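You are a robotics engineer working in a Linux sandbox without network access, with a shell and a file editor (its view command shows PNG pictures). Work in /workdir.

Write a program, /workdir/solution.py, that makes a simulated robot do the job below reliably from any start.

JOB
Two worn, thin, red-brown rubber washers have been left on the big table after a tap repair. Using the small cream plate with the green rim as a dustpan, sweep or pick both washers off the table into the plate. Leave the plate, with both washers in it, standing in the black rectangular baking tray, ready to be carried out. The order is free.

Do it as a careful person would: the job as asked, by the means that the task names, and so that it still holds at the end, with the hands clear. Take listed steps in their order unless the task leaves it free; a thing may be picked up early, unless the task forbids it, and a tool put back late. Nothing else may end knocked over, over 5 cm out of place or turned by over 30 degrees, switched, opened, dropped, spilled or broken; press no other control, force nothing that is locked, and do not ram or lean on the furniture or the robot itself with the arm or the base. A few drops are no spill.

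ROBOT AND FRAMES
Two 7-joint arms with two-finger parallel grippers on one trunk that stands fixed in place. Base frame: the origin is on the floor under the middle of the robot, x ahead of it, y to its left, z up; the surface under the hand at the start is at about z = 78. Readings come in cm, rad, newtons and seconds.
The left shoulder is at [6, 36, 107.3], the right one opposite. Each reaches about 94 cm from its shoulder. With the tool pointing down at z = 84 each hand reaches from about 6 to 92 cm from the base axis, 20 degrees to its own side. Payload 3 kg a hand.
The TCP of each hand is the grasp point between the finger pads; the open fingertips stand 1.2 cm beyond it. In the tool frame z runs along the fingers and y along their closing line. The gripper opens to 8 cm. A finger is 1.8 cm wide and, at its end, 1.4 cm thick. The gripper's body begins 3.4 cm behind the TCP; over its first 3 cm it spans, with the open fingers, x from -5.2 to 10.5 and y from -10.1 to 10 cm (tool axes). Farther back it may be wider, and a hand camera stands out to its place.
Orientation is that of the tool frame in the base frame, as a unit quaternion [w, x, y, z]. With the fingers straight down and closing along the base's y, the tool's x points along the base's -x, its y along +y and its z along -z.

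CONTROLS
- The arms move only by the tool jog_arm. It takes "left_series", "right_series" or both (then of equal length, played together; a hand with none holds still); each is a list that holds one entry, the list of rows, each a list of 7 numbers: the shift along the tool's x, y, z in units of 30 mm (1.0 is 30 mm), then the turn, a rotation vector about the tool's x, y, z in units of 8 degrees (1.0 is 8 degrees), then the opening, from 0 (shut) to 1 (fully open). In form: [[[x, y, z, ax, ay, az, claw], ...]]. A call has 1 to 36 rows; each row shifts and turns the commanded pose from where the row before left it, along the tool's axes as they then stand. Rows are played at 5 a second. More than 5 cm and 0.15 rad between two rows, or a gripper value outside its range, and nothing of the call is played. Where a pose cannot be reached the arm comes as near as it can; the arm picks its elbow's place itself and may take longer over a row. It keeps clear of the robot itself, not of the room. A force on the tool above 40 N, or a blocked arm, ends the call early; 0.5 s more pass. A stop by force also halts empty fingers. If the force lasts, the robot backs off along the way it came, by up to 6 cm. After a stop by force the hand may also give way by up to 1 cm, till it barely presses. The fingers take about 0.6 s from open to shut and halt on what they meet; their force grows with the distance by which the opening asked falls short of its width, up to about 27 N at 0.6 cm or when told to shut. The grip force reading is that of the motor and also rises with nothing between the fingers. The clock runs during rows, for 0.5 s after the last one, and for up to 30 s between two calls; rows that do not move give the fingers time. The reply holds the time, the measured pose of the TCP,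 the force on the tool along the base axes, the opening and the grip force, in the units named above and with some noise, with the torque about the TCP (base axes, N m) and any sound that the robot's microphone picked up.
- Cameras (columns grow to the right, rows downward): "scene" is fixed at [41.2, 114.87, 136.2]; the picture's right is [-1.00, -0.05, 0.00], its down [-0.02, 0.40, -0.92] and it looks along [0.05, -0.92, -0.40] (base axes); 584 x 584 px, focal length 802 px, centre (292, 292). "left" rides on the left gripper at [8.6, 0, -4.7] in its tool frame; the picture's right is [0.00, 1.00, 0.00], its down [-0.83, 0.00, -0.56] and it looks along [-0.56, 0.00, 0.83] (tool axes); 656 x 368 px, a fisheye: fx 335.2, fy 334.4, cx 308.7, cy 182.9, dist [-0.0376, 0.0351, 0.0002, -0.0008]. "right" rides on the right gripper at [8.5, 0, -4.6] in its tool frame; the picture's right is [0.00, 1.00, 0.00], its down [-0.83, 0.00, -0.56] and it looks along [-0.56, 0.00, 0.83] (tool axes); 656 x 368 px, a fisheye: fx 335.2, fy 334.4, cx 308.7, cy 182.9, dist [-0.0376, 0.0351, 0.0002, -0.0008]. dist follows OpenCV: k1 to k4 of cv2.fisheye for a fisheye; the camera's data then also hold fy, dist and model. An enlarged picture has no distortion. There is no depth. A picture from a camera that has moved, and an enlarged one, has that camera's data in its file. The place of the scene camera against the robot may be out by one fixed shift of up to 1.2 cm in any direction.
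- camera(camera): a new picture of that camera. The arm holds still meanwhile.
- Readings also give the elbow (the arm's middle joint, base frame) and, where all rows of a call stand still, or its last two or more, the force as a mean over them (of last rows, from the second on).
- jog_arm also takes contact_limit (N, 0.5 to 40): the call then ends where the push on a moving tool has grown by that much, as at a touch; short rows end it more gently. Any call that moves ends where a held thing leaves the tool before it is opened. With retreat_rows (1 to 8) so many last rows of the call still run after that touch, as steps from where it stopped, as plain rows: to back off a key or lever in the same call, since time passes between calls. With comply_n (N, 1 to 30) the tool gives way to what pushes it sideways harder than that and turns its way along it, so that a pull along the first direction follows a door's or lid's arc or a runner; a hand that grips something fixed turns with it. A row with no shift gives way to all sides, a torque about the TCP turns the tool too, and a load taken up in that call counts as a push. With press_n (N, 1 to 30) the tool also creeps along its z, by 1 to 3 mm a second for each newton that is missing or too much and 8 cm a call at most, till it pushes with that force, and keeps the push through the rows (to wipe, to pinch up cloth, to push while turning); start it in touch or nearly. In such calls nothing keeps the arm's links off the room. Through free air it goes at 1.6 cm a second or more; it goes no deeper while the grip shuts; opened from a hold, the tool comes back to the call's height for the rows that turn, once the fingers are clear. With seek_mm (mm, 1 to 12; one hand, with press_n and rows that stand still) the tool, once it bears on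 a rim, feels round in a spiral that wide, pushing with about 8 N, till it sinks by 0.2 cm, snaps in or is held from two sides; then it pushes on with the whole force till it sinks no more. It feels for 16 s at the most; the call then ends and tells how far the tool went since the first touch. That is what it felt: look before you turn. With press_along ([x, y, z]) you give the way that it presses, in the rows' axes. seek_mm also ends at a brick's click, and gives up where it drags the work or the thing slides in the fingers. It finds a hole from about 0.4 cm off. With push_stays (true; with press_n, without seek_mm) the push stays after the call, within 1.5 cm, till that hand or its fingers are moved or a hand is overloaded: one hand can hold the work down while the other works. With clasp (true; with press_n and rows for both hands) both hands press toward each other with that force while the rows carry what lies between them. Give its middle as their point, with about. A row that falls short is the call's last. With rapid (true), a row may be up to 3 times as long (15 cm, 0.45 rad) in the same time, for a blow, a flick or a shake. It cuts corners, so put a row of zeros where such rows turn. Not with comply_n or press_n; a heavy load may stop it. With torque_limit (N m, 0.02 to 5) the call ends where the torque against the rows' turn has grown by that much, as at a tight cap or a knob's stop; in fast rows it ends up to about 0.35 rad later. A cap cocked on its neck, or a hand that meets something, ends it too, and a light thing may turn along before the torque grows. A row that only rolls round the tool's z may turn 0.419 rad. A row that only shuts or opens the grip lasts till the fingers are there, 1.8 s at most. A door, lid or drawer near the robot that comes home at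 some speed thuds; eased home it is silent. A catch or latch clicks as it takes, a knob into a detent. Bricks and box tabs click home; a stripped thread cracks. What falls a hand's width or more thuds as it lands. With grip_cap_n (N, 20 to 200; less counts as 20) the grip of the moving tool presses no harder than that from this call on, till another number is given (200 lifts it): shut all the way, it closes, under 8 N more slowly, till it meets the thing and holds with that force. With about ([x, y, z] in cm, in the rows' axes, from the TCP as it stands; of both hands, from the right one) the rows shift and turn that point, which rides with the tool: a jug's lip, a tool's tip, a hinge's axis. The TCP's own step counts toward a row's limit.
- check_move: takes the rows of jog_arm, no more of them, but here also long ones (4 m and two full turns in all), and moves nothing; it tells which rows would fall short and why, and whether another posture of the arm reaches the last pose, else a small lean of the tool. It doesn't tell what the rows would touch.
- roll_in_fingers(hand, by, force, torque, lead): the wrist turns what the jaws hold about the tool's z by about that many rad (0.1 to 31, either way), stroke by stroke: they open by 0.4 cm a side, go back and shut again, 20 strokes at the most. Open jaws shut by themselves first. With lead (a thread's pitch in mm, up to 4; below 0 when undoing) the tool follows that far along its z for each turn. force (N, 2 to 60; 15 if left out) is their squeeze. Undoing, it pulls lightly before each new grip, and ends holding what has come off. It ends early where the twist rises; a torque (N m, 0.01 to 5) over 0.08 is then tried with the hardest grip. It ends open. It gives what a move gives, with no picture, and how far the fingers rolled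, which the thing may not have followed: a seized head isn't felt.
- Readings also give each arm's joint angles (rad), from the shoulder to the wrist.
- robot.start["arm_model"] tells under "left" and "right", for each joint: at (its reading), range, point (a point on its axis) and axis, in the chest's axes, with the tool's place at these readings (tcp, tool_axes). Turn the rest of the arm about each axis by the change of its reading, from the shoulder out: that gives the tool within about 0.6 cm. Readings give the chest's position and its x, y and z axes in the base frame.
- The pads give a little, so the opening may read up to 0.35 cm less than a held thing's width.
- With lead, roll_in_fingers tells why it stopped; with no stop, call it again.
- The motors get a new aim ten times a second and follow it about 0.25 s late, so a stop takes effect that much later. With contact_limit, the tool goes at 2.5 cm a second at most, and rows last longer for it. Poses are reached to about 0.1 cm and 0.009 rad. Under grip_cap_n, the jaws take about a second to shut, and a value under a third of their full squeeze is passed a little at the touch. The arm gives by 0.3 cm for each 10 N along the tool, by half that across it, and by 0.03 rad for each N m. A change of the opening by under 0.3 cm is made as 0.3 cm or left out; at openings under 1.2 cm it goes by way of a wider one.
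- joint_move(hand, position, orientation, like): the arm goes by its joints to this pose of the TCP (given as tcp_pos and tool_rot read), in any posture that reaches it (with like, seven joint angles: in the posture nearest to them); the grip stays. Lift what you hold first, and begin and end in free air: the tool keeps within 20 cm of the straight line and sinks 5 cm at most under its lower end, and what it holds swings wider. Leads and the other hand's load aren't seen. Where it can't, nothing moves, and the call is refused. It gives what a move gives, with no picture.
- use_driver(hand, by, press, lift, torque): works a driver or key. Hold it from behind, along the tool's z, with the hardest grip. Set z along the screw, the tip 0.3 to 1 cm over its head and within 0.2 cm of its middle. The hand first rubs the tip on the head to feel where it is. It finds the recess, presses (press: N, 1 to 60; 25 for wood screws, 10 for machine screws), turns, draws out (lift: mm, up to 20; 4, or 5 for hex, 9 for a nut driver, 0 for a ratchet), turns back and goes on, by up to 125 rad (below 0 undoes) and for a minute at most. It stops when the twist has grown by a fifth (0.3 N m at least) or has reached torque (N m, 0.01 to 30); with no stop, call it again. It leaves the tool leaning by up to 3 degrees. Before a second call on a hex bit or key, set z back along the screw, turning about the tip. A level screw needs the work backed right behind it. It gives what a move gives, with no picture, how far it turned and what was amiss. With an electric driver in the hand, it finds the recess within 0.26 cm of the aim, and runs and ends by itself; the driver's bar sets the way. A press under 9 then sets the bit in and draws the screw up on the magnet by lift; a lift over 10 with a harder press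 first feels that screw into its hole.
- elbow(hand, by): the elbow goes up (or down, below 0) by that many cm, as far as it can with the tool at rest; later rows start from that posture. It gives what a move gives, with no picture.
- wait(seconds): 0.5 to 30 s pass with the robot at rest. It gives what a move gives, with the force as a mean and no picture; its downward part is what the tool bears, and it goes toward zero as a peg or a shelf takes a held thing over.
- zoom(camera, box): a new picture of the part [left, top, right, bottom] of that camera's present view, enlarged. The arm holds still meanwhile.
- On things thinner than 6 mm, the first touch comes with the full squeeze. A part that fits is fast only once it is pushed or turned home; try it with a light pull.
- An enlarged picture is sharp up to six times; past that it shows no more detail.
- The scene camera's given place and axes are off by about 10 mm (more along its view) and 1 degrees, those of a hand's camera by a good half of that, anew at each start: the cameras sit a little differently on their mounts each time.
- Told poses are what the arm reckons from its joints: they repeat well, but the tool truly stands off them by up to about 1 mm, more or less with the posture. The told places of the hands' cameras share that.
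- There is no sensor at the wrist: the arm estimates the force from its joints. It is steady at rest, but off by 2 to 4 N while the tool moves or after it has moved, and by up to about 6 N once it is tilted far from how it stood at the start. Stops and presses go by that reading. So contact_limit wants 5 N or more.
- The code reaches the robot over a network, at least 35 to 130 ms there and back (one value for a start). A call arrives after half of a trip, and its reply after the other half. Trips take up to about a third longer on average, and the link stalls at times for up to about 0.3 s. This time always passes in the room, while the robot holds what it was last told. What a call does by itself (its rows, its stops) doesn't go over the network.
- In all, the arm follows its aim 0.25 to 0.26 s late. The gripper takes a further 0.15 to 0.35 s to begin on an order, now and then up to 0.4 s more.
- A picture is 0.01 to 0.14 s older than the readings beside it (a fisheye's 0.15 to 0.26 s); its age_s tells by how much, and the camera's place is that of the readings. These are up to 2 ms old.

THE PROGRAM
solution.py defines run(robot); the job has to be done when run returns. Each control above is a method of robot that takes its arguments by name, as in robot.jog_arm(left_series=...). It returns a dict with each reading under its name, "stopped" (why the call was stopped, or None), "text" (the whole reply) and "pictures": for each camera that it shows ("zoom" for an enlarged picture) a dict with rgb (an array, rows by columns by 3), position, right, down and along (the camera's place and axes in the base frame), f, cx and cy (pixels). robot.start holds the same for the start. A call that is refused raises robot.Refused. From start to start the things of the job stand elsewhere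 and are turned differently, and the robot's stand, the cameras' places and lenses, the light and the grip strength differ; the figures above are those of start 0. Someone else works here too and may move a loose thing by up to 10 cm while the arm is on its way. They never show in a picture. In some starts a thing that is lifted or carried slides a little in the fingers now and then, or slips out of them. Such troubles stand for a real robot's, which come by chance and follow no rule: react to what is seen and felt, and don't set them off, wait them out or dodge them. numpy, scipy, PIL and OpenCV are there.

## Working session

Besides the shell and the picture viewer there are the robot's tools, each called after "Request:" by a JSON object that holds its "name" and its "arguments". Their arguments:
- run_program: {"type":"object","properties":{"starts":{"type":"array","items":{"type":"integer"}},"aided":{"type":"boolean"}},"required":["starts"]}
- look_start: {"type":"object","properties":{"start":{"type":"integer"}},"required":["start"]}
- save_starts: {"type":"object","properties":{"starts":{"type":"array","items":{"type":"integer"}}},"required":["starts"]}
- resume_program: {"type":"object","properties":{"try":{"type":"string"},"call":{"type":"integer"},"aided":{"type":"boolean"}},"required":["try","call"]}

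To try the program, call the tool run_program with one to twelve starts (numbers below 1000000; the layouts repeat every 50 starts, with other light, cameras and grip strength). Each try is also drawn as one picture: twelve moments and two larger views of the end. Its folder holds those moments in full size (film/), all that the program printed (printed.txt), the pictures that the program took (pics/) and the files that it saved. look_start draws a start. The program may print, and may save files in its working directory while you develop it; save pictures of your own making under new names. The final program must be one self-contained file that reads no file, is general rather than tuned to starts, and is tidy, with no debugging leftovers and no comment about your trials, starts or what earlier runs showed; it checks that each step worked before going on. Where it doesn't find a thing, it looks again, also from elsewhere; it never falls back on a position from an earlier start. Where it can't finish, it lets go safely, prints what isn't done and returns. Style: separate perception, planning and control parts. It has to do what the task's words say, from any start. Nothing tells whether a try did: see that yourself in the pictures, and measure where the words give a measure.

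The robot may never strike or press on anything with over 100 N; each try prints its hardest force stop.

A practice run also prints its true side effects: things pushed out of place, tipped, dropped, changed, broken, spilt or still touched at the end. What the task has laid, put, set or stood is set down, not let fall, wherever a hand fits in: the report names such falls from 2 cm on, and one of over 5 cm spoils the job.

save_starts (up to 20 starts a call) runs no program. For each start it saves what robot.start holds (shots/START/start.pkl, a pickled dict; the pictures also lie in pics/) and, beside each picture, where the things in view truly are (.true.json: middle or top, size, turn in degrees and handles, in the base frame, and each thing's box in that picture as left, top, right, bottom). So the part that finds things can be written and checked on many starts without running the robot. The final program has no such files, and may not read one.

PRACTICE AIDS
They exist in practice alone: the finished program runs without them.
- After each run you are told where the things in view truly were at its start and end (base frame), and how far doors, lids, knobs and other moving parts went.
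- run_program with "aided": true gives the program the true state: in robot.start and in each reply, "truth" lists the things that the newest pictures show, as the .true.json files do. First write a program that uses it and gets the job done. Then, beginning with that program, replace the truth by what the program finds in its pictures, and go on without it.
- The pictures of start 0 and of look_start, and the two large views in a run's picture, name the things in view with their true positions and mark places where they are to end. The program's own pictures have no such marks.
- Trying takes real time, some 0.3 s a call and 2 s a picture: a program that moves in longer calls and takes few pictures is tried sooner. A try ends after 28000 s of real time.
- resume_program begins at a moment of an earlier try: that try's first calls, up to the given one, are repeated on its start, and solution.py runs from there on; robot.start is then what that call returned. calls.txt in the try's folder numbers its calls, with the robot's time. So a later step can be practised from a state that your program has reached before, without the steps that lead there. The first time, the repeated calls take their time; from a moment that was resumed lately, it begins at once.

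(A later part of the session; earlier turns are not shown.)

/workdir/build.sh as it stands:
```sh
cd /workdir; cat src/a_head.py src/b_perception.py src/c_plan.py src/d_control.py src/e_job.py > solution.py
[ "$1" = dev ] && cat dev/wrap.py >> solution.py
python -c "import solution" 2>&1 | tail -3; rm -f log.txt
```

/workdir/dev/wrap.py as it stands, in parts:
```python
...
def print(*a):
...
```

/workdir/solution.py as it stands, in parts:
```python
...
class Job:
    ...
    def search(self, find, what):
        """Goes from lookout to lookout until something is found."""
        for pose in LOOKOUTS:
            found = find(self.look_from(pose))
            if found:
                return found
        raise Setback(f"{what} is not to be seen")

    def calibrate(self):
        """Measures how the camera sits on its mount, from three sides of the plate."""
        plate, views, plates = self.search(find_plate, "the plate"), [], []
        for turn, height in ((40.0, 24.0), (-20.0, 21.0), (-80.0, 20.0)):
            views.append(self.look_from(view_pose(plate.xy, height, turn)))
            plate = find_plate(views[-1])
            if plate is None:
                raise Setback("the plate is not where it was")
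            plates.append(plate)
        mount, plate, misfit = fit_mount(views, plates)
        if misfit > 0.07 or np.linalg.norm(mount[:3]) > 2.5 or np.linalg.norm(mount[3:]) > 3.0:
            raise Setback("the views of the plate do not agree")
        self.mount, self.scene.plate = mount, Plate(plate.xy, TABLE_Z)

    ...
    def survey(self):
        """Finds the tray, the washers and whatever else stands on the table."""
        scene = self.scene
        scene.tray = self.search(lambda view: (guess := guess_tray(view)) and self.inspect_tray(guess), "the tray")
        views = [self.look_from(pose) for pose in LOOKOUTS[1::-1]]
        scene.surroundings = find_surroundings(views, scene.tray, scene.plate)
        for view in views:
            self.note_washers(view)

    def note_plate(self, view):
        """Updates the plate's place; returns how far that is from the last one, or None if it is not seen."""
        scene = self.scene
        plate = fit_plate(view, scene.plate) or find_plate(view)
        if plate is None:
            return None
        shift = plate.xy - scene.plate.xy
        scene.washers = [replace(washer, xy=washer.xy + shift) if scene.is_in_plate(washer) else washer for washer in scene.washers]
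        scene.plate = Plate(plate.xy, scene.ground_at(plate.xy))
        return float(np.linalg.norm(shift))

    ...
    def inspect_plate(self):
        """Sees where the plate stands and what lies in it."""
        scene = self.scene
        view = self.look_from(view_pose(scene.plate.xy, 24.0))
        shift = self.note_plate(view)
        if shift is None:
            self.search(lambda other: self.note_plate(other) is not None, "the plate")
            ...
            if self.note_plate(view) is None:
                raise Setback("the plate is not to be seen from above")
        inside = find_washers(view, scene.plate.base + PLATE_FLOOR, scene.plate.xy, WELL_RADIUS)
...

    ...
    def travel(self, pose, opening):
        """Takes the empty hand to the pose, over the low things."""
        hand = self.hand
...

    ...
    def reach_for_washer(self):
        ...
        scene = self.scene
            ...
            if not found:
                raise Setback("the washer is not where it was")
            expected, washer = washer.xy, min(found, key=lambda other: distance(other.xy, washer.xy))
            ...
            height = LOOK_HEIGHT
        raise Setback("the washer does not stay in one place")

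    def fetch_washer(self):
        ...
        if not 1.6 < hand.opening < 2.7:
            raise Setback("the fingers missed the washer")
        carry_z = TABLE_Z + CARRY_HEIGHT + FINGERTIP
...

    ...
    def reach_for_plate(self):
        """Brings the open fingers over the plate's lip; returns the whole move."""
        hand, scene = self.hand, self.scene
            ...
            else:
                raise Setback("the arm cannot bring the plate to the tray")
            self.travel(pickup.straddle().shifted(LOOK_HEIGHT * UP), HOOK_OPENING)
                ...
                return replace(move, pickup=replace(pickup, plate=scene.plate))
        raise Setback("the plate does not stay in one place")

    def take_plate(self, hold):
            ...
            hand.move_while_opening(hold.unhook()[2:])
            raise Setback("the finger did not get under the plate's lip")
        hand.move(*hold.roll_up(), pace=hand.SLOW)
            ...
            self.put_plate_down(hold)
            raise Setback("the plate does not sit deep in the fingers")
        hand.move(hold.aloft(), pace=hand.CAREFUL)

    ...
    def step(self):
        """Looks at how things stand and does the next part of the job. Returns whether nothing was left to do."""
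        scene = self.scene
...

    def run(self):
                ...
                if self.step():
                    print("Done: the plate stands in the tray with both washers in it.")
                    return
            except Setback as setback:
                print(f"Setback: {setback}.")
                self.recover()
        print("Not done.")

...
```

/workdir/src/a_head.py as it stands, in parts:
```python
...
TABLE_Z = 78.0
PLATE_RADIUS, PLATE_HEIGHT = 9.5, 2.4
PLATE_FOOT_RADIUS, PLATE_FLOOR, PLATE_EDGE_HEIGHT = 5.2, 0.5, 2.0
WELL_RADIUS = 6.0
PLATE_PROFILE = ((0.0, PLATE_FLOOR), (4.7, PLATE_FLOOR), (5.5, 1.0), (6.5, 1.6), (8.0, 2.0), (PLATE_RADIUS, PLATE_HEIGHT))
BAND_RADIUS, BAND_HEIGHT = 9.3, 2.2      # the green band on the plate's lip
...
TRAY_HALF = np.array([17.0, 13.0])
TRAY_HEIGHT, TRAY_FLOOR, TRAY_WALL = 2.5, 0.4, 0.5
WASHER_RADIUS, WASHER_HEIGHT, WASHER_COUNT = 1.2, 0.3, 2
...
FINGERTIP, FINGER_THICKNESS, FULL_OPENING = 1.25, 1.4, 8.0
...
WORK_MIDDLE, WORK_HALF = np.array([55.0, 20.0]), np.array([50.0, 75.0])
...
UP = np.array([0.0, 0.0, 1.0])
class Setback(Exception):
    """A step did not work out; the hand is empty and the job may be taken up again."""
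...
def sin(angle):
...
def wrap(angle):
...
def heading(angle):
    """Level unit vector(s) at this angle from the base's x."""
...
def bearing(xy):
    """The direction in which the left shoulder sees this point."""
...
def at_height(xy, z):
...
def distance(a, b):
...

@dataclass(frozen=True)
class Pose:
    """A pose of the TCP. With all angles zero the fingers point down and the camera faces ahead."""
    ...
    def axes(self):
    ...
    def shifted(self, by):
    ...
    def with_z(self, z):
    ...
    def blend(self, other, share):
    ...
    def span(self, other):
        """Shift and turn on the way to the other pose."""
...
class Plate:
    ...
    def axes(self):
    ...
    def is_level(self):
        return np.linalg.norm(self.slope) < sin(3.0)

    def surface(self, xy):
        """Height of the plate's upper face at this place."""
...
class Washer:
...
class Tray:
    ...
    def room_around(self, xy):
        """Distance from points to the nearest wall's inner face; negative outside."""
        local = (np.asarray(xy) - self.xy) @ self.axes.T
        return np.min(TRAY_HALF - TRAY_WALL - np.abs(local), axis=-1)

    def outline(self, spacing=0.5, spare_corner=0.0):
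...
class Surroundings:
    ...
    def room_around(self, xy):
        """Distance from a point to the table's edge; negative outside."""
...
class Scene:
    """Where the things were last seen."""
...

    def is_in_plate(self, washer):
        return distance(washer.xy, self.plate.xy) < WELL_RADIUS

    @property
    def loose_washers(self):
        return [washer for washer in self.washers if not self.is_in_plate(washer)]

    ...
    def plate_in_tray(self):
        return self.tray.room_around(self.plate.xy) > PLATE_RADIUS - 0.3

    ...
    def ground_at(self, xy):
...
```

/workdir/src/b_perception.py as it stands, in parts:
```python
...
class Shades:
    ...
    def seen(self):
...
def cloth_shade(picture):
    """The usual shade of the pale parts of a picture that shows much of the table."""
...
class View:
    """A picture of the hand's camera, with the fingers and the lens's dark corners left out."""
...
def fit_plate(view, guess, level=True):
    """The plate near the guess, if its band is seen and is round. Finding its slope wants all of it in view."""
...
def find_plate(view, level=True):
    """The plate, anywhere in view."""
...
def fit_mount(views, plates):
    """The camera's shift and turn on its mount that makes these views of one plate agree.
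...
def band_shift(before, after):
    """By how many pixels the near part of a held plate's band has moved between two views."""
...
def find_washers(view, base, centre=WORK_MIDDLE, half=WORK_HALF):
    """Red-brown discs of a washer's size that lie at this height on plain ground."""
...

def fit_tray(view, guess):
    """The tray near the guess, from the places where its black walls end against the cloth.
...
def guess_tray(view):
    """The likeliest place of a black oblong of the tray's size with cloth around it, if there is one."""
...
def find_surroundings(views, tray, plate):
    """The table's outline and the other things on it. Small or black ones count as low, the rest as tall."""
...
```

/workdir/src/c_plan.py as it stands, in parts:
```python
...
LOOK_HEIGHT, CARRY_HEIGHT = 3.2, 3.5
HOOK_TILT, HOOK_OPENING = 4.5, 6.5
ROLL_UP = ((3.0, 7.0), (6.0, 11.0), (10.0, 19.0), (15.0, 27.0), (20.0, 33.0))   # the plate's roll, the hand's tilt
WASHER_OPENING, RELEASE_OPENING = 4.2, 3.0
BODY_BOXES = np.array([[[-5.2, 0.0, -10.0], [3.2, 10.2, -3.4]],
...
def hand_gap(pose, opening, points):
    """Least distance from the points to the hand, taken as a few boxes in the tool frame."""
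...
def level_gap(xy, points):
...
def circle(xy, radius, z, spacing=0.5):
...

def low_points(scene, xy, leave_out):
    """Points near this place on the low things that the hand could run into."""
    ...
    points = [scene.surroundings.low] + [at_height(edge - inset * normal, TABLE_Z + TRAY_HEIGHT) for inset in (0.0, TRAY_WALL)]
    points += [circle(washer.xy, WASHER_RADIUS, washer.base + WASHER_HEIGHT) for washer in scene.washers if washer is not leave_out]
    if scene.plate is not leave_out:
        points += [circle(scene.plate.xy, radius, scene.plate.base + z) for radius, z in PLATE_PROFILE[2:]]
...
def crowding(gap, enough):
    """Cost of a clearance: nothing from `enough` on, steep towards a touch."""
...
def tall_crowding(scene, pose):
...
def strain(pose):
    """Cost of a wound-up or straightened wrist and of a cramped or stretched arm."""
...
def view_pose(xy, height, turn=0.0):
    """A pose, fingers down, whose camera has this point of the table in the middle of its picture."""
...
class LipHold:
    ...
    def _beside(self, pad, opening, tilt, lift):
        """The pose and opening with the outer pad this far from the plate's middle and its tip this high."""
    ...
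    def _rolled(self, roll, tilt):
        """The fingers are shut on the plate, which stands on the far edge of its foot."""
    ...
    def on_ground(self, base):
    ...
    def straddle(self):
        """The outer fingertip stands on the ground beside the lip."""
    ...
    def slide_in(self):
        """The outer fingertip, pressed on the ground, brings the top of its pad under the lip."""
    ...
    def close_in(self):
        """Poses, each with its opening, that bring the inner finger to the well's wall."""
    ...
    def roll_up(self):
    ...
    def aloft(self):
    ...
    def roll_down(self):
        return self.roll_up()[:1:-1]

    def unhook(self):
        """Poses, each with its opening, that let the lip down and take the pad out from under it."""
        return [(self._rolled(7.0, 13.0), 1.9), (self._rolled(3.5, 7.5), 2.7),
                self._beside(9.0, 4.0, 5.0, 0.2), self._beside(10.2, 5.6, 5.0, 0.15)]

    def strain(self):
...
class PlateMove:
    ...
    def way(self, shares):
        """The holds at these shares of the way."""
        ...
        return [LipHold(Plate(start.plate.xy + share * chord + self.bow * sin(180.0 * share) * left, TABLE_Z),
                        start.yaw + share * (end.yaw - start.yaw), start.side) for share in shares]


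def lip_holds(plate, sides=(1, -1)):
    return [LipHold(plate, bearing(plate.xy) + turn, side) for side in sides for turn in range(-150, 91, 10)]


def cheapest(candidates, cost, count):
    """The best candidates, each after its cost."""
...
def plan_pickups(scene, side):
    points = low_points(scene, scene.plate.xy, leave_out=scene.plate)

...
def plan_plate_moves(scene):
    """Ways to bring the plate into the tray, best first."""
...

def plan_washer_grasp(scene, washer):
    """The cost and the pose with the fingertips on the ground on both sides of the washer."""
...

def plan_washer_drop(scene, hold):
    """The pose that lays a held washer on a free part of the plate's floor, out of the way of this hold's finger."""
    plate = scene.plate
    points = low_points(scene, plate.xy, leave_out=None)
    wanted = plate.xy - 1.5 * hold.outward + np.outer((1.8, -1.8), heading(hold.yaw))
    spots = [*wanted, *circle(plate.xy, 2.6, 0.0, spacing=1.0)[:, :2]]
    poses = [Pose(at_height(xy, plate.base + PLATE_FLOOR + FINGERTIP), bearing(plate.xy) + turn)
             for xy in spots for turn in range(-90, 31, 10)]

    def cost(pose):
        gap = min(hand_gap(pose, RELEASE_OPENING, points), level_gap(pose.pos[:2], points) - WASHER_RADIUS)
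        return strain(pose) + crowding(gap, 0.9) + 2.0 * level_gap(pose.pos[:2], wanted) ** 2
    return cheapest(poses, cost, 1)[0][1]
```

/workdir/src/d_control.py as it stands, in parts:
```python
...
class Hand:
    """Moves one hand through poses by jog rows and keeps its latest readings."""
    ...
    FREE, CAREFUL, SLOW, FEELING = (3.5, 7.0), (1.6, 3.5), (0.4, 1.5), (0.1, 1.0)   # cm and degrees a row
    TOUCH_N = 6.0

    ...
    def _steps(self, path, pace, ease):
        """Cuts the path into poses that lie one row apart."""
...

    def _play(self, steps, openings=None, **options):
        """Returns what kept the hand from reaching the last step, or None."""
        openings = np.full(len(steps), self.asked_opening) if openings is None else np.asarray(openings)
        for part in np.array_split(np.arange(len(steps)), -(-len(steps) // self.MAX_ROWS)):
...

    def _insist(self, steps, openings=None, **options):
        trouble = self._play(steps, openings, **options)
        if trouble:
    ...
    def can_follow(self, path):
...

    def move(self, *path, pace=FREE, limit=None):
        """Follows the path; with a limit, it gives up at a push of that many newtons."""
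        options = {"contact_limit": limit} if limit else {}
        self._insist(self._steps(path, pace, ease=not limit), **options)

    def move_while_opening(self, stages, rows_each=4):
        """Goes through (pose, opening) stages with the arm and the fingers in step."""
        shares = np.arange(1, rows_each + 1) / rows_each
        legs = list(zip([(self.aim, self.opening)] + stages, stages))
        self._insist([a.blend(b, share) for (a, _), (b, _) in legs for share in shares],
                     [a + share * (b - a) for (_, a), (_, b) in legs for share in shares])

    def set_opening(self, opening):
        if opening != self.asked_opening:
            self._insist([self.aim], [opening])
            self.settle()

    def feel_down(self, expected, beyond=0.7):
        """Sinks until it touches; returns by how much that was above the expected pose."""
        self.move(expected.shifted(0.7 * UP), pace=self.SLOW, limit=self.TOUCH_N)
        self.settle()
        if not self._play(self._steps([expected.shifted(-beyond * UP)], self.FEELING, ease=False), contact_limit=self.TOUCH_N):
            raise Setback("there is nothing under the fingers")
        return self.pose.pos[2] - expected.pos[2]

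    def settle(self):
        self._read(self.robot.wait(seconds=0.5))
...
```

```bash
cd /workdir; python - <<'E'
h=open('src/a_head.py').read()
h=h.replace("< sin(3.0)","< sin(1.8)").replace("> PLATE_RADIUS - 0.3","> PLATE_RADIUS + 0.5")
h=h.replace('''        return np.min(TRAY_HALF - TRAY_WALL - np.abs(local), axis=-1)
''','''        spare = TRAY_HALF - TRAY_WALL - np.abs(local)
        return np.maximum(spare.min(axis=-1), 0.0) - np.linalg.norm(np.minimum(spare, 0.0), axis=-1)
''')
h=h.replace('''    def is_in_plate(self, washer):
        return distance(washer.xy, self.plate.xy) < WELL_RADIUS
''','''    def is_in_plate(self, washer):
        return distance(washer.xy, self.plate.xy) < WELL_RADIUS

    def is_on_plate(self, washer):
        return distance(washer.xy, self.plate.xy) < PLATE_RADIUS and washer.base > self.plate.base + PLATE_FLOOR / 2
''')
open('src/a_head.py','w').write(h)

s=open('src/c_plan.py').read()
s=s.replace("WASHER_OPENING, RELEASE_OPENING = 4.2, 3.0","WASHER_OPENING, RELEASE_OPENING = 4.2, 2.8")
s=s.replace("wanted = plate.xy - 1.5 * hold.outward + np.outer((1.8, -1.8), heading(hold.yaw))","wanted = plate.xy - 1.0 * hold.outward + np.outer((1.7, -1.7), heading(hold.yaw))")
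s=s.replace("circle(plate.xy, 2.6, 0.0, spacing=1.0)[:, :2]]","circle(plate.xy, 2.4, 0.0, spacing=1.0)[:, :2], plate.xy]")
s=s.replace("for xy in spots for turn in range(-90, 31, 10)]","for xy in spots for turn in range(-110, 61, 10)]")
s=s.replace("return strain(pose) + crowding(gap, 0.9) + 2.0","return strain(pose) + crowding(gap, 0.8) + 2.0")
s=s.replace('''        return self.roll_up()[:1:-1]
''','''        return self.roll_up()[:2:-1]
''')
s=s.replace('''        return [(self._rolled(7.0, 13.0), 1.9), (self._rolled(3.5, 7.5), 2.7),
                self._beside(9.0, 4.0, 5.0, 0.2), self._beside(10.2, 5.6, 5.0, 0.15)]
''','''        return [(self._rolled(10.0, 19.0), 1.5), (self._rolled(7.0, 13.0), 2.1), (self._rolled(3.5, 7.5), 2.8),
                self._beside(9.0, 4.4, 5.0, 0.3), self._beside(10.2, HOOK_OPENING, 5.0, 0.3)]
''')
a=s.index("def plan_washer_grasp"); b=s.index("def plan_washer_drop")
s=s[:a]+'''def plan_refuge(scene, move, share):
    """The hold on the way that is nearest to this share of it and lets the plate down on free ground."""
    def low_edge_inside(hold):
        return scene.tray.room_around(hold.plate.xy - 8.0 * hold.outward) > 0.0

    if low_edge_inside(move.way([share])[0]):
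        return move.landing
    for hold in move.way(np.arange(share, 0.0, -0.04)):
        finger = hold.plate.xy + 12.0 * hold.outward
        if (max(scene.tray.room_around(xy) + radius for xy, radius in ((hold.plate.xy, PLATE_RADIUS), (finger, 1.0))) < -3.0
                and min(level_gap(xy, scene.surroundings.low) - radius for xy, radius in ((hold.plate.xy, PLATE_RADIUS), (finger, 1.0))) > 0.5):
            return hold
    return move.pickup


def plan_drag(scene):
    """The pose of the shut fingers in the well of a perched plate, and the shift that brings it onto flat ground."""
    plate, tray, around = scene.plate, scene.tray, scene.surroundings
    downhill = np.array(plate.slope) / max(np.linalg.norm(plate.slope), sin(3.0))
    inward = tray.room_around(plate.xy + 2.0 * downhill) > 0.0

    def spot_cost(xy):
        from_wall = (tray.room_around(xy) if inward else -tray.room_around(xy) - TRAY_WALL) - PLATE_RADIUS
        return (distance(xy, plate.xy) - 0.5 * downhill @ (xy - plate.xy) + crowding(from_wall, 2.2)
                + (not inward) * (crowding(around.room_around(xy), PLATE_RADIUS) + crowding(level_gap(xy, around.low), PLATE_RADIUS + 1.5)))
    spots = [plate.xy + far * heading(angle) for far in np.arange(1.5, 14.0) for angle in range(0, 360, 10)]
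    shift = cheapest(spots, spot_cost, 1)[0][1] - plate.xy
    ahead = np.degrees(np.arctan2(shift[1], shift[0]))
    washers = np.vstack([np.empty((0, 3))] + [circle(washer.xy, WASHER_RADIUS, 0.0) for washer in scene.washers])
    poses = [Pose(at_height(xy, plate.surface(xy) + FINGERTIP), bearing(xy) + turn) for turn in range(-110, 61, 10)
             for xy in plate.xy + 3.0 * heading(ahead + np.arange(-60, 61, 10))]

    def pose_cost(pose):
        gap = hand_gap(pose.with_z(FINGERTIP), 0.0, washers)
        return strain(pose) + strain(pose.shifted(at_height(shift, 0.0))) + crowding(gap, 0.5) - 10.0 * heading(ahead) @ (pose.pos[:2] - plate.xy)
    return cheapest(poses, pose_cost, 1)[0][1], at_height(shift + 1.2 * heading(ahead), 0.0)


def plan_washer_grasp(scene, washer):
    """The cost and the pose with the fingertips on the ground on both sides of the washer."""
    spot, ahead = at_height(washer.xy, washer.base), bearing(washer.xy)
    if scene.is_on_plate(washer):
        dx, dy = washer.xy - scene.plate.xy
        yaws = ahead + wrap(np.degrees(np.arctan2(dy, dx)) + np.array([0.0, 180.0]) - ahead + 30.0) - 30.0
        poses = [Pose(spot, yaws[0], lean=RIM_SLOPE), Pose(spot, yaws[1], lean=-RIM_SLOPE)]
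        points = low_points(scene, washer.xy, leave_out=(washer, scene.plate))
    else:
        poses = [Pose(spot, ahead + turn) for turn in range(-130, 71, 10)]
        points = low_points(scene, washer.xy, leave_out=(washer,))

    def cost(pose):
        return strain(pose) + crowding(hand_gap(pose, WASHER_OPENING, points), 1.5) + tall_crowding(scene, pose)
    return cheapest([pose.shifted(-FINGERTIP * pose.axes[:, 2]) for pose in poses], cost, 1)[0]


'''+s[b:]
s=s.replace("def low_points(scene, xy, leave_out):","def low_points(scene, xy, leave_out=()):")
s=s.replace("for washer in scene.washers if washer is not leave_out]","for washer in scene.washers if washer not in leave_out]")
s=s.replace("if scene.plate is not leave_out:","if scene.plate not in leave_out:")
s=s.replace("leave_out=scene.plate)","leave_out=(scene.plate,))").replace(", leave_out=None)",")")
open('src/c_plan.py','w').write(s)
h=open('src/a_head.py').read()
h=h.replace("@dataclass(frozen=True)\nclass Plate","@dataclass(frozen=True, eq=False)\nclass Plate").replace("@dataclass(frozen=True)\nclass Washer","@dataclass(frozen=True, eq=False)\nclass Washer")
h=h.replace("WELL_RADIUS = 6.0\n","WELL_RADIUS, RIM_SLOPE = 6.3, 15.0\n")
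open('src/a_head.py','w').write(h)

d=open('src/d_control.py').read()
a=d.index("    def move(self"); b=d.index("    def settle")
d=d[:a]+'''    def move(self, *path, pace=FREE, limit=None):
        """Follows the path; with a limit, it gives up at a push of that many newtons."""
        self._insist(self._steps(path, pace, ease=not limit), limit=limit)

    def move_while_opening(self, stages, limit=None):
        """Goes through (pose, opening) stages with the arm and the fingers in step."""
        shares = np.linspace(0.25, 1.0, 4)
        legs = list(zip([(self.aim, self.opening)] + stages, stages))
        self._insist([a.blend(b, share) for (a, _), (b, _) in legs for share in shares],
                     [a + share * (b - a) for (_, a), (_, b) in legs for share in shares], limit)

    def set_opening(self, opening):
        if opening != self.asked_opening:
            self._insist([self.aim], [opening])
            self.settle()

    def feel_down(self, expected, beyond=0.7):
        """Sinks until it touches; returns by how much that was above the expected pose, or None without a touch."""
        for height, pace in ((0.7, self.SLOW), (-beyond, self.FEELING)):
            self.settle()
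            if self._play(self._steps([expected.shifted(height * UP)], pace, ease=False), limit=self.TOUCH_N):
                return self.pose.pos[2] - expected.pos[2]
        return None

'''+d[b:]
d=d.replace('''    def _play(self, steps, openings=None, **options):
        """Returns what kept the hand from reaching the last step, or None."""
''','''    def _play(self, steps, openings=None, limit=None):
        """Returns what kept the hand from reaching the last step, or None."""
        options = {"contact_limit": limit} if limit else {}
''')
d=d.replace('''    def _insist(self, steps, openings=None, **options):
        trouble = self._play(steps, openings, **options)''','''    def _insist(self, steps, openings=None, limit=None):
        trouble = self._play(steps, openings, limit)''')
open('src/d_control.py','w').write(d)
E
cat > src/e_job.py <<'E'

# -------------------------------------------------------------------------------- job

PARKED = Pose(np.array([28.0, -42.0, 116.0]))
LOOKOUTS = [Pose(np.array([50.0, 8.0, 120.0]), lean=-20.0), Pose(np.array([42.0, 40.0, 120.0]), lean=-20.0),
            Pose(np.array([40.0, 0.0, 118.0]), yaw=-45.0, lean=-15.0), Pose(np.array([50.0, 25.0, 122.0])),
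            Pose(np.array([36.0, 45.0, 118.0]), yaw=40.0, lean=-15.0)]
TRAVEL_Z = TABLE_Z + 15.0
ROUNDS, LOOKS = 14, 5


class Job:
    def __init__(self, robot):
        self.robot = robot
        self.hand, self.idle_hand = Hand(robot, "left"), Hand(robot, "right")
        self.scene = Scene()
        self.mount, self.cloth = None, None

    # Looking.

    def look(self):
        picture = self.hand.picture()
        if self.cloth is None:
            self.cloth = cloth_shade(picture)
        return View(picture, self.hand.pose, self.hand.opening, np.zeros(6) if self.mount is None else self.mount, self.cloth)

    def look_from(self, pose):
        self.travel(pose, FULL_OPENING)
        return self.look()

    def search(self, find):
        """Goes from lookout to lookout until something is found."""
        return next(filter(None, (find(self.look_from(pose)) for pose in LOOKOUTS)), None)

    def calibrate(self):
        """Measures how the camera sits on its mount, from three sides of the plate."""
        plates, views = [self.search(find_plate)], []
        for turn, height in ((40.0, 24.0), (-20.0, 21.0), (-80.0, 20.0)):
            if plates[-1] is not None:
                views.append(self.look_from(view_pose(plates[-1].xy, height, turn)))
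                plates.append(find_plate(views[-1]))
        if plates[-1] is None:
            raise Setback("the plate is not to be seen")
        mount, plate, misfit = fit_mount(views, plates[1:])
        if misfit > 0.07 or np.linalg.norm(mount[:3]) > 2.5 or np.linalg.norm(mount[3:]) > 3.0:
            raise Setback("the views of the plate do not agree")
        self.mount, self.scene.plate = mount, Plate(plate.xy, TABLE_Z)

    def tray_from_above(self, guess):
        for turn in (0.0, -40.0) if guess else ():
            view = self.look_from(view_pose(guess.xy, 36.0, turn))
            guess = guess_tray(view) or guess
            tray, share = fit_tray(view, guess)
            if share > 0.6:
                return tray
        return None

    def inspect_tray(self):
        tray = self.tray_from_above(self.scene.tray) or self.search(lambda view: self.tray_from_above(guess_tray(view)))
        if tray is None:
            raise Setback("the tray is not to be seen")
        self.scene.tray = tray

    def survey(self):
        """Finds the tray, the washers and whatever else stands on the table."""
        scene = self.scene
        views = [self.look_from(pose) for pose in LOOKOUTS[:2]]
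        scene.tray = guess_tray(views[1]) or guess_tray(views[0])
        self.inspect_tray()
        scene.surroundings = find_surroundings(views, scene.tray, scene.plate)
        for view in views[::-1]:
            self.note_washers(view)

    def note_plate(self, view, level=True):
        """Updates the plate's place; returns how far that is from the last one, or None if it is not seen."""
        scene = self.scene
        plate = fit_plate(view, scene.plate, level) or find_plate(view, level)
        if plate is None:
            return None
        shift = plate.xy - scene.plate.xy
        scene.washers = [replace(washer, xy=washer.xy + shift) if scene.is_on_plate(washer) else washer for washer in scene.washers]
        scene.plate = Plate(plate.xy, scene.ground_at(plate.xy)) if plate.is_level else plate
        return float(np.linalg.norm(shift))

    def note_washers(self, view, centre=WORK_MIDDLE, half=WORK_HALF):
        """Notes and returns the washers in this part of the view; they replace the known ones near them."""
        scene, found = self.scene, []
        for washer in find_washers(view, TABLE_Z + TRAY_FLOOR, centre, half):
            washer = settled(view, washer, scene)
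            if scene.surroundings.room_around(washer.xy) > -2.0:
                found.append(washer)
        scene.washers = [old for old in scene.washers if all(distance(old.xy, new.xy) > 2.0 for new in found)] + found
        return found

    def inspect_plate(self):
        """Sees how the plate stands and what lies in it."""
        scene = self.scene
        for turn in (0.0, -30.0, 30.0, -60.0):
            view = self.look_from(view_pose(scene.plate.xy, 24.0, turn))
            shift = self.note_plate(view, level=False)
            if shift is None:
                self.search(lambda other: self.note_plate(other, level=False) is not None)
            elif shift < 4.0:
                scene.washers = [washer for washer in scene.washers if distance(washer.xy, scene.plate.xy) > PLATE_RADIUS]
                self.note_washers(view, scene.plate.xy, PLATE_RADIUS)
                return
        raise Setback("the plate is not to be seen")

    # Moving.

    def travel(self, pose, opening):
        """Takes the empty hand to the pose, over the low things."""
        hand = self.hand
        shift, turn = hand.aim.with_z(0.0).span(pose.with_z(0.0))
        is_far = shift > 2.0 or turn > 25.0
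        if is_far and hand.aim.pos[2] < TRAVEL_Z:
            hand.move(hand.aim.with_z(TRAVEL_Z), pace=hand.CAREFUL)
        hand.set_opening(opening)
        if is_far and pose.pos[2] < TRAVEL_Z:
            hand.move(pose.with_z(TRAVEL_Z))
        hand.move(pose, pace=hand.FREE if pose.pos[2] >= TRAVEL_Z else hand.CAREFUL)

    # The washers.

    def next_washer(self):
        """The loose washer that is easiest to take, if the fingers fit round one."""
        scene = self.scene
        if not scene.loose_washers:
            self.search(lambda view: self.note_washers(view) and scene.loose_washers)
        rated = cheapest(scene.loose_washers, lambda washer: plan_washer_grasp(scene, washer)[0], 1)
        return next((washer for cost, washer in rated if cost < 300.0), None)

    def reach_for_washer(self, washer):
        """Brings the open fingers over the washer; returns the grasp."""
        scene, height = self.scene, 12.0
        for _ in range(LOOKS):
            grasp = plan_washer_grasp(scene, washer)[1]
            self.travel(grasp.shifted(height * UP), WASHER_OPENING)
            scene.washers.remove(washer)
            found = [other for other in self.note_washers(self.look(), washer.xy, 12.0) if not scene.is_in_plate(other)]
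            if not found:
                raise Setback("the washer is not where it was")
            expected, washer = washer.xy, min(found, key=lambda other: distance(other.xy, washer.xy))
            if height == LOOK_HEIGHT and distance(washer.xy, expected) < 0.7:
                scene.washers.remove(washer)
                return grasp.shifted(at_height(washer.xy - expected, 0.0))
            height = LOOK_HEIGHT
        raise Setback("the washer does not stay in one place")

    def lay_washer_down(self, pose):
        hand = self.hand
        hand.feel_down(pose)
        hand.move(hand.aim.shifted(0.2 * UP), pace=hand.SLOW)
        hand.set_opening(RELEASE_OPENING)

    def fetch_washer(self, washer):
        hand, scene = self.hand, self.scene
        hold = plan_plate_moves(scene)[0].pickup
        grasp = self.reach_for_washer(washer)
        hand.move(grasp.shifted(LOOK_HEIGHT * UP), pace=hand.SLOW)
        hand.feel_down(grasp, beyond=0.25 if grasp.lean else 0.7)
        hand.set_opening(0.0)
        if not 1.6 < hand.opening < 2.7:
            raise Setback("the fingers missed the washer")
        carry_z = TABLE_Z + CARRY_HEIGHT + FINGERTIP
        hand.move(hand.aim.with_z(carry_z), pace=hand.CAREFUL)
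        for _ in range(LOOKS):
            drop = plan_washer_drop(scene, hold)
            hand.move(drop.with_z(carry_z), pace=hand.CAREFUL)
            shift = self.note_plate(self.look())
            if shift is None:
                hand.move(grasp.with_z(carry_z), pace=hand.CAREFUL)
                raise Setback("the plate is not where it was")
            if shift < 0.5:
                break
        self.lay_washer_down(drop)

    # The plate.

    def reach_for_plate(self):
        """Brings the open fingers over the plate's lip; returns the whole move."""
        hand, scene = self.hand, self.scene
        for _ in range(LOOKS):
            moves = plan_plate_moves(scene)
            move = next((move for move in moves[:3] + moves[3::6] if hand.can_follow(move.outline())), None)
            if move is None:
                raise Setback("the arm cannot bring the plate to the tray")
            self.travel(move.pickup.straddle().shifted(LOOK_HEIGHT * UP), HOOK_OPENING)
            shift = self.note_plate(self.look())
            if shift is None:
                raise Setback("the plate is not where it was")
            if shift < 0.8:
                return replace(move, pickup=replace(move.pickup, plate=scene.plate))
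        raise Setback("the plate does not stay in one place")

    def take_plate(self, hold):
        """Hooks the lip and rolls the plate up on its foot; returns a view of how it sits in the fingers."""
        hand = self.hand
        hand.move(hold.straddle().shifted(LOOK_HEIGHT * UP), pace=hand.SLOW)
        rise = hand.feel_down(hold.straddle())
        if rise is None or abs(rise) > 0.3:
            raise Setback("the finger finds no flat ground beside the plate")
        hold = hold.on_ground(hold.plate.base + rise)
        hand.move(*hold.slide_in(), pace=hand.SLOW)
        hand.move_while_opening(hold.close_in())
        hand.set_opening(0.0)
        if not 1.8 < hand.opening < 2.9:
            hand.move_while_opening(hold.unhook()[-2:])
            raise Setback("the finger did not get under the plate's lip")
        hand.move(*hold.roll_up(), pace=hand.SLOW)
        if hand.opening > 1.2:
            self.put_plate_down(hold)
            raise Setback("the plate does not sit deep in the fingers")
        return self.look()

    def put_plate_down(self, hold):
        """Rolls the plate down and unhooks it; higher up, if the hand meets something on the way."""
        hand = self.hand
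        for lift in (0.0, 1.2, TRAY_HEIGHT):
            try:
                raised = hold.on_ground(hold.plate.base + lift)
                if hand.is_holding:
                    hand.move(*raised.roll_down(), pace=hand.SLOW, limit=hand.FIRM_N)
                hand.move_while_opening([stage for stage in raised.unhook() if stage[1] > hand.asked_opening], hand.FIRM_N)
                break
            except Setback:
                if hand.opening < 0.2 or hand.asked_opening >= HOOK_OPENING:
                    break
        hand.settle()
        hand.move(hand.aim.shifted(4.0 * UP), pace=hand.SLOW)

    def carry_plate(self, move, seated):
        """Carries the plate leg by leg; returns the share of the way at which it slid or was held up, or None."""
        hand = self.hand
        legs = int(distance(move.pickup.plate.xy, move.landing.plate.xy) / 7.0) + 1
        shares = np.linspace(0.0, 1.0, legs + 1)
        for share, hold in zip(shares, move.way(shares)):
            self.scene.plate = hold.plate
            try:
                hand.move(hold.aloft(), pace=hand.CAREFUL)
            except Setback:
                if not hand.is_holding:
                    raise
                return max(share - 1.0 / legs, 0.0)
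            if band_shift(seated, self.look()) > 12.0:
                return share
        return None

    def move_plate(self):
        hand, scene = self.hand, self.scene
        move = self.reach_for_plate()
        seated = self.take_plate(move.pickup)
        scene.washers = [washer for washer in scene.washers if not scene.is_on_plate(washer)]
        share = self.carry_plate(move, seated)
        hold = move.landing if share is None else plan_refuge(scene, move, share)
        scene.plate = hold.plate
        hand.move(hold.aloft(), pace=hand.CAREFUL)
        self.put_plate_down(hold)
        if share is not None:
            print("The plate slid in the fingers and was set down.")

    def drag_plate(self):
        """Draws a perched plate onto flat ground by the wall of its well."""
        hand = self.hand
        pose, shift = plan_drag(self.scene)
        self.travel(pose.shifted(LOOK_HEIGHT * UP), 0.0)
        hand.feel_down(pose, beyond=0.3)
        hand.move(hand.aim.shifted(0.15 * UP), pace=hand.SLOW)
        hand.move(hand.aim.shifted(shift), pace=hand.SLOW, limit=hand.FIRM_N)
        hand.move(hand.aim.shifted(4.0 * UP - 0.8 * shift / np.linalg.norm(shift)), pace=hand.SLOW)
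        self.scene.plate = Plate(self.scene.plate.xy + shift[:2], TABLE_Z)

    # The whole.

    def recover(self):
        """Lays down a washer that the hand still holds and takes the hand up and clear."""
        hand = self.hand
        if hand.is_holding:
            self.lay_washer_down(hand.aim.with_z(TABLE_Z + FINGERTIP))
        hand.move(hand.aim.with_z(max(hand.aim.pos[2], TRAVEL_Z)), pace=hand.CAREFUL)

    def step(self):
        """Looks at how things stand and does the next part of the job. Returns whether nothing was left to do."""
        scene = self.scene
        if self.mount is None:
            self.calibrate()
        if scene.surroundings is None:
            self.survey()
        self.inspect_plate()
        if scene.washers_missing <= 0 or scene.tray.room_around(scene.plate.xy) > -2 * PLATE_RADIUS:
            self.inspect_tray()
        if scene.plate_is_perched:
            self.drag_plate()
        elif scene.washers_missing > 0 and (washer := self.next_washer()):
            self.fetch_washer(washer)
        elif not scene.plate_in_tray:
            self.move_plate()
        elif scene.washers_missing > 0:
            raise Setback("no washer is within the fingers' grasp")
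        else:
            return True
        return False

    def run(self):
        self.idle_hand.move(self.idle_hand.aim.shifted([-8.0, 0.0, 3.0]), PARKED)
        for _ in range(ROUNDS):
            try:
                if self.step():
                    print("Done: the plate stands in the tray with both washers in it.")
                    return
            except Setback as setback:
                print(f"Setback: {setback}.")
                self.recover()
        print("Not done.")


def run(robot):
    Job(robot).run()
E
python - <<'E'
s=open('/workdir/src/b_perception.py').read()
s=s.replace('''def fit_tray(view, guess):''','''def settled(view, washer, scene):
    """The washer, moved along the line of sight onto what it lies on."""
    sight = at_height(washer.xy, washer.base + WASHER_HEIGHT) - view.camera.pos

    def lying_at(base):
        return Washer(view.camera.pos[:2] + sight[:2] * (base + WASHER_HEIGHT - view.camera.pos[2]) / sight[2], base)

    on_plate = washer
    for _ in range(6):
        on_plate = lying_at((on_plate.base + scene.plate.surface(on_plate.xy)) / 2)
    return on_plate if distance(on_plate.xy, scene.plate.xy) < PLATE_RADIUS else lying_at(scene.ground_at(washer.xy))


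def fit_tray(view, guess):''')
open('/workdir/src/b_perception.py','w').write(s)
s=open('/workdir/src/c_plan.py').read()
s=s.replace('''start.side) for share in shares]
''','''start.side) for share in shares]

    def outline(self):
        """The main poses of the whole move."""
        down = self.pickup.straddle()
        return [down.shifted(12.0 * UP), down, *(hold.aloft() for hold in self.way(np.linspace(0.0, 1.0, 5))),
                *self.landing.roll_down(), self.landing.straddle()]
''')
open('/workdir/src/c_plan.py','w').write(s)
s=open('/workdir/src/d_control.py').read()
s=s.replace("TOUCH_N = 6.0","TOUCH_N, FIRM_N = 6.0, 20.0")
open('/workdir/src/d_control.py','w').write(s)
E
cat > dev/brief.py <<'E'
import sys,re,glob,ast
# one line per event
for r in sorted(glob.glob(f'runs/{sys.argv[1]}_*'),key=lambda r:int(r.split('start')[1])):
    ev=[];last={};hold=False
    for l in open(r+'/log.txt'):
        n=l.split()[0] if l.strip() else ''
        if l.startswith('>>'): ev.append(l[3:].strip().replace('Setback: ','SB:').replace('stopped in row ','r').replace('(left hand): ','')[:48]); continue
        if not n.isdigit(): ev.append(l.strip()[:150]); continue
        who=l.split()[1]
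        if '!!' in l and 'every row is in reach' not in l and not ('feel_down' in who and 'changed by as much' in l): ev.append(f"!{n}:{who.split('/')[-2] if '/' in who else who}:"+re.sub(r'stopped in row \d+ \(left hand\): ','',l.split('!!')[1].strip())[:32])
        for k in ('plate','tray','cork','carboy','washer'):
            m=re.findall(k+r'\(([-\d.]+),([-\d.]+),([-\d.]+)\)',l)
            if not m: continue
            P=[tuple(map(float,x)) for x in m]
            if k in last and len(P)==len(last[k]):
                d=max(min(((a[0]-b[0])**2+(a[1]-b[1])**2)**.5 for b in last[k]) for a in P)
                busy=any(w in who for w in ('carry_plate','take_plate','put_plate','drag_plate','move_plate/move')) and k in('plate','washer') or ('fetch_washer' in who and 'travel' not in who and k=='washer')
                if d>0.7 and not busy: ev.append(f"{n}:{k} moved {d:.1f} in {who.split('/')[0]}")
            last[k]=P
    print(r[5:],'; '.join(ev))
E
sh build.sh dev
```

```text
(no output)
```

Request:
{"name": "run_program", "arguments": {"starts": [0,1,2,3,8,10,21,24], "aided": true}}

```text
start 0: the program ran to its end; ended at 289 s after 181 calls; force stops 0; side effects: none; picture: runs/015_start0/film.png
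truly, at the start (base frame, cm): tap washer middle [57.6, 4.8, 78.1], turned -25.0 degrees; small plate middle [37.0, -21.6, 79.2], turned -133.0 degrees; tap washer middle [63.8, -14.4, 78.1], turned 45.0 degrees; baking tray middle [73.0, 16.0, 79.2], turned -53.0 degrees; empty carboy middle [72.4, -40.0, 103.0], turned 103.0 degrees; cork middle [65.7, -9.1, 79.2], turned 45.0 degrees; carboy cap middle [72.8, -41.7, 127.0], turned 45.0 degrees
truly, at the end (base frame, cm): tap washer middle [72.0, 11.5, 79.0], turned 10.0 degrees; small plate middle [73.1, 16.0, 79.6], turned -105.0 degrees; tap washer middle [70.5, 15.6, 79.0], turned 140.0 degrees; baking tray middle [73.0, 16.0, 79.2], turned -53.0 degrees
Setback: stopped in row 14 (left hand): the held thing left the tool; 
Done: the plate stands in the tray with both washers in it.

start 1: the program ran to its end; ended at 243 s after 154 calls; force stops 0; side effects: none; picture: runs/015_start1/film.png
truly, at the start (base frame, cm): tap washer middle [67.8, 3.9, 78.1], turned -120.0 degrees; small plate middle [48.9, -21.7, 79.2], turned 176.0 degrees; tap washer middle [54.5, -2.6, 78.1], turned -39.0 degrees; baking tray middle [81.1, 13.6, 79.2], turned 136.0 degrees; cork middle [72.8, -9.1, 79.2], turned 45.0 degrees; empty carboy middle [79.5, -40.0, 103.0], turned 103.0 degrees; disc player plug middle [92.3, 42.1, 81.2], turned 45.0 degrees
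truly, at the end (base frame, cm): tap washer middle [86.6, 18.4, 79.0], turned -86.0 degrees; small plate middle [85.2, 15.6, 79.6], turned -146.0 degrees; tap washer middle [87.9, 15.4, 79.0], turned -28.0 degrees; baking tray middle [88.7, 12.3, 79.2], turned 137.0 degrees; cork middle [72.8, -9.1, 79.2], turned 45.0 degrees; disc player plug middle [92.3, 42.1, 81.2], turned 45.0 degrees
Done: the plate stands in the tray with both washers in it.

start 2: the program ran to its end; ended at 248 s after 153 calls; force stops 0; side effects: none; picture: runs/015_start2/film.png
truly, at the start (base frame, cm): tap washer middle [62.2, 8.6, 78.1], turned -32.0 degrees; small plate middle [52.2, -19.8, 79.2], turned -54.0 degrees; tap washer middle [47.0, 2.7, 78.1], turned 149.0 degrees; baking tray middle [82.4, 15.8, 79.2], turned 126.0 degrees; empty carboy middle [76.0, -43.5, 103.0], turned 103.0 degrees; cork middle [69.2, -12.7, 79.2], turned 45.0 degrees; disc player plug middle [88.8, 38.5, 81.2], turned 45.0 degrees; glass stopper middle [89.5, -36.1, 84.7], turned 45.0 degrees
truly, at the end (base frame, cm): tap washer middle [83.9, 17.2, 79.0], turned -74.0 degrees; small plate middle [82.4, 15.6, 79.6], turned -72.0 degrees; tap washer middle [83.8, 13.5, 79.0], turned 140.0 degrees; baking tray middle [82.4, 15.8, 79.2], turned 126.0 degrees; disc player plug middle [88.8, 38.5, 81.2], turned 45.0 degrees
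Done: the plate stands in the tray with both washers in it.

start 3: the program ran to its end; ended at 246 s after 157 calls; force stops 0; side effects: none; picture: runs/015_start3/film.png
truly, at the start (base frame, cm): tap washer middle [59.1, 3.5, 78.1], turned -56.0 degrees; small plate middle [37.5, -18.9, 79.2], turned -28.0 degrees; tap washer middle [47.2, 13.4, 78.1], turned -137.0 degrees; baking tray middle [81.2, 12.6, 79.2], turned -122.0 degrees; cork middle [65.7, -9.1, 79.2], turned 45.0 degrees; empty carboy middle [72.4, -40.0, 103.0], turned 103.0 degrees; glass stopper middle [86.0, -32.5, 84.7], turned 45.0 degrees; disc player plug middle [85.2, 42.1, 81.2], turned 45.0 degrees; toy drone middle [94.3, -27.1, 79.5], turned 49.0 degrees
truly, at the end (base frame, cm): tap washer middle [78.6, 11.1, 79.0], turned 98.0 degrees; small plate middle [80.8, 12.6, 79.6], turned 2.0 degrees; tap washer middle [82.4, 11.1, 79.0], turned -137.0 degrees; baking tray middle [81.2, 12.7, 79.2], turned -122.0 degrees; cork middle [65.7, -9.1, 79.2], turned 45.0 degrees; disc player plug middle [85.2, 42.1, 81.2], turned 45.0 degrees
Done: the plate stands in the tray with both washers in it.

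start 8: the program ran to its end; ended at 973 s after 645 calls; force stops 1, the hardest at 42 N; side effects: washer on the floor; oven tin was pushed out of place; sweet dish was pushed out of place; cork was pushed out of place; plate was dropped, not set down; picture: runs/015_start8/film.png
truly, at the start (base frame, cm): tap washer middle [61.7, -1.2, 78.1], turned 116.0 degrees; small plate middle [45.2, -30.9, 79.2], turned -139.0 degrees; tap washer middle [53.0, -20.2, 78.1], turned -37.0 degrees; baking tray middle [78.7, 9.4, 79.2], turned 121.0 degrees; cork middle [65.7, -16.2, 79.2], turned 45.0 degrees; empty carboy middle [72.4, -47.0, 103.0], turned 103.0 degrees
truly, at the end (base frame, cm): tap washer middle [92.4, 83.6, 0.1], turned 139.0 degrees; small plate middle [73.3, -6.5, 79.2], turned 171.0 degrees; tap washer middle [78.2, -9.9, 79.3], turned 113.0 degrees; baking tray middle [93.3, 12.8, 79.2], turned 168.0 degrees; disc player plug middle [85.2, 35.0, 81.2], turned 45.0 degrees; disc player cord middle [94.0, 43.8, 89.5]; cork middle [33.9, -24.2, 79.2], turned 177.0 degrees
The plate slid in the fingers and was set down.
Setback: the tray is not to be seen.
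Setback: the tray is not to be seen.
Setback: the tray is not to be seen.
Setback: the tray is not to be seen.
Setback: the tray is not to be seen.
Setback: the tray is not to be seen.
Setback: the tray is not to be seen.
Setback: the tray is not to be seen.
Setback: the tray is not to be seen.
Setback: the tray is not to be seen.
Setback: the tray is not to be seen.
Not done.

start 10: the program ran to its end; ended at 379 s after 245 calls; force stops 0; side effects: none; picture: runs/015_start10/film.png
truly, at the start (base frame, cm): tap washer middle [56.0, 12.2, 78.1], turned -90.0 degrees; small plate middle [57.1, -25.8, 79.2], turned 163.0 degrees; tap washer middle [45.0, -1.1, 78.1], turned -54.0 degrees; baking tray middle [63.5, 28.3, 79.2], turned 0.0 degrees; cork middle [67.9, 5.0, 79.2], turned 90.0 degrees; empty carboy middle [94.5, -12.0, 103.0], turned 148.0 degrees; wrapped sweet middle [90.6, 34.0, 80.8], turned -52.0 degrees; disc player plug middle [45.5, 55.0, 81.2], turned 90.0 degrees; wrapped sweet middle [89.3, 37.7, 79.2], turned -77.0 degrees; wrapped sweet middle [88.9, 41.5, 80.8], turned -102.0 degrees; wrapped sweet middle [92.4, 38.1, 82.4], turned -98.0 degrees; wrapped sweet middle [93.8, 32.0, 79.2], turned -28.0 degrees; wrapped sweet middle [92.5, 38.8, 80.8], turned -80.0 degrees; wrapped sweet middle [92.4, 39.5, 79.2], turned -89.0 degrees
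truly, at the end (base frame, cm): tap washer middle [67.3, 31.2, 79.0], turned -76.0 degrees; small plate middle [63.6, 28.4, 79.6], turned -106.0 degrees; tap washer middle [63.9, 33.0, 79.0], turned 21.0 degrees; baking tray middle [63.5, 28.3, 79.2], turned 0.0 degrees; disc player plug middle [45.5, 55.0, 81.2], turned 90.0 degrees
Setback: the finger did not get under the plate's lip.
Setback: the finger did not get under the plate's lip.
Setback: the finger did not get under the plate's lip.
Done: the plate stands in the tray with both washers in it.

start 21: the program ran to its end; ended at 314 s after 192 calls; force stops 0; side effects: none; picture: runs/015_start21/film.png
truly, at the start (base frame, cm): tap washer middle [34.5, 39.5, 78.1], turned -87.0 degrees; small plate middle [49.5, 5.9, 79.2], turned -94.0 degrees; tap washer middle [31.3, 23.9, 78.1], turned -66.0 degrees; baking tray middle [43.5, 58.5, 79.2], turned 10.0 degrees; empty carboy middle [79.5, 18.0, 103.0], turned 148.0 degrees; cork middle [52.9, 35.0, 79.2], turned 90.0 degrees
truly, at the end (base frame, cm): tap washer middle [40.7, 62.2, 79.0], turned -18.0 degrees; small plate middle [43.6, 58.7, 79.6], turned 9.0 degrees; tap washer middle [42.8, 63.3, 79.0], turned 14.0 degrees; baking tray middle [43.5, 58.5, 79.2], turned 10.0 degrees; cork middle [52.9, 35.0, 79.2], turned 90.0 degrees
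The plate slid in the fingers and was set down.
Done: the plate stands in the tray with both washers in it.

start 24: the program ran to its end; ended at 199 s after 132 calls; force stops 4, the hardest at 69 N; side effects: plate is still touched; picture: runs/015_start24/film.png
truly, at the start (base frame, cm): tap washer middle [36.9, 42.4, 78.1], turned 2.0 degrees; small plate middle [32.8, 20.9, 79.2], turned 113.0 degrees; tap washer middle [47.0, 33.5, 78.1], turned -175.0 degrees; baking tray middle [53.5, 62.1, 79.2], turned -91.0 degrees; cork middle [52.9, 35.0, 79.2], turned 90.0 degrees; wrapped sweet middle [75.6, 64.0, 80.8], turned -52.0 degrees; wrapped sweet middle [74.3, 67.7, 79.2], turned -77.0 degrees; wrapped sweet middle [73.9, 71.5, 80.8], turned -102.0 degrees; wrapped sweet middle [77.4, 68.1, 82.4], turned -98.0 degrees; disc player plug middle [30.5, 85.0, 81.2], turned 90.0 degrees; wrapped sweet middle [78.8, 62.0, 79.2], turned -28.0 degrees; wrapped sweet middle [77.5, 68.8, 80.8], turned -80.0 degrees; empty carboy middle [79.5, 18.0, 103.0], turned 148.0 degrees; wrapped sweet middle [77.4, 69.5, 79.2], turned -89.0 degrees; wrapped sweet middle [82.5, 60.7, 80.8], turned 2.0 degrees; wrapped sweet middle [75.9, 74.8, 79.2], turned -127.0 degrees
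truly, at the end (base frame, cm): tap washer middle [29.2, 20.1, 78.7], turned -43.0 degrees; small plate middle [31.6, 19.0, 79.3], turned 108.0 degrees; tap washer middle [31.2, 17.0, 78.7], turned 135.0 degrees; baking tray middle [53.5, 62.1, 79.2], turned -91.0 degrees; cork middle [52.9, 35.0, 79.2], turned 90.0 degrees
Setback: stopped in row 7 (left hand): the force on the tool passed it
Setback: stopped in row 7 (left hand): the force on the tool passed it
CRASH se Setback(trouble)
<run_path>.Setback: stopped in row 3 (left hand): the force on the tool passed its limit at 69 N (the readings are from after the stop); the commanded pose is now the measured one
```

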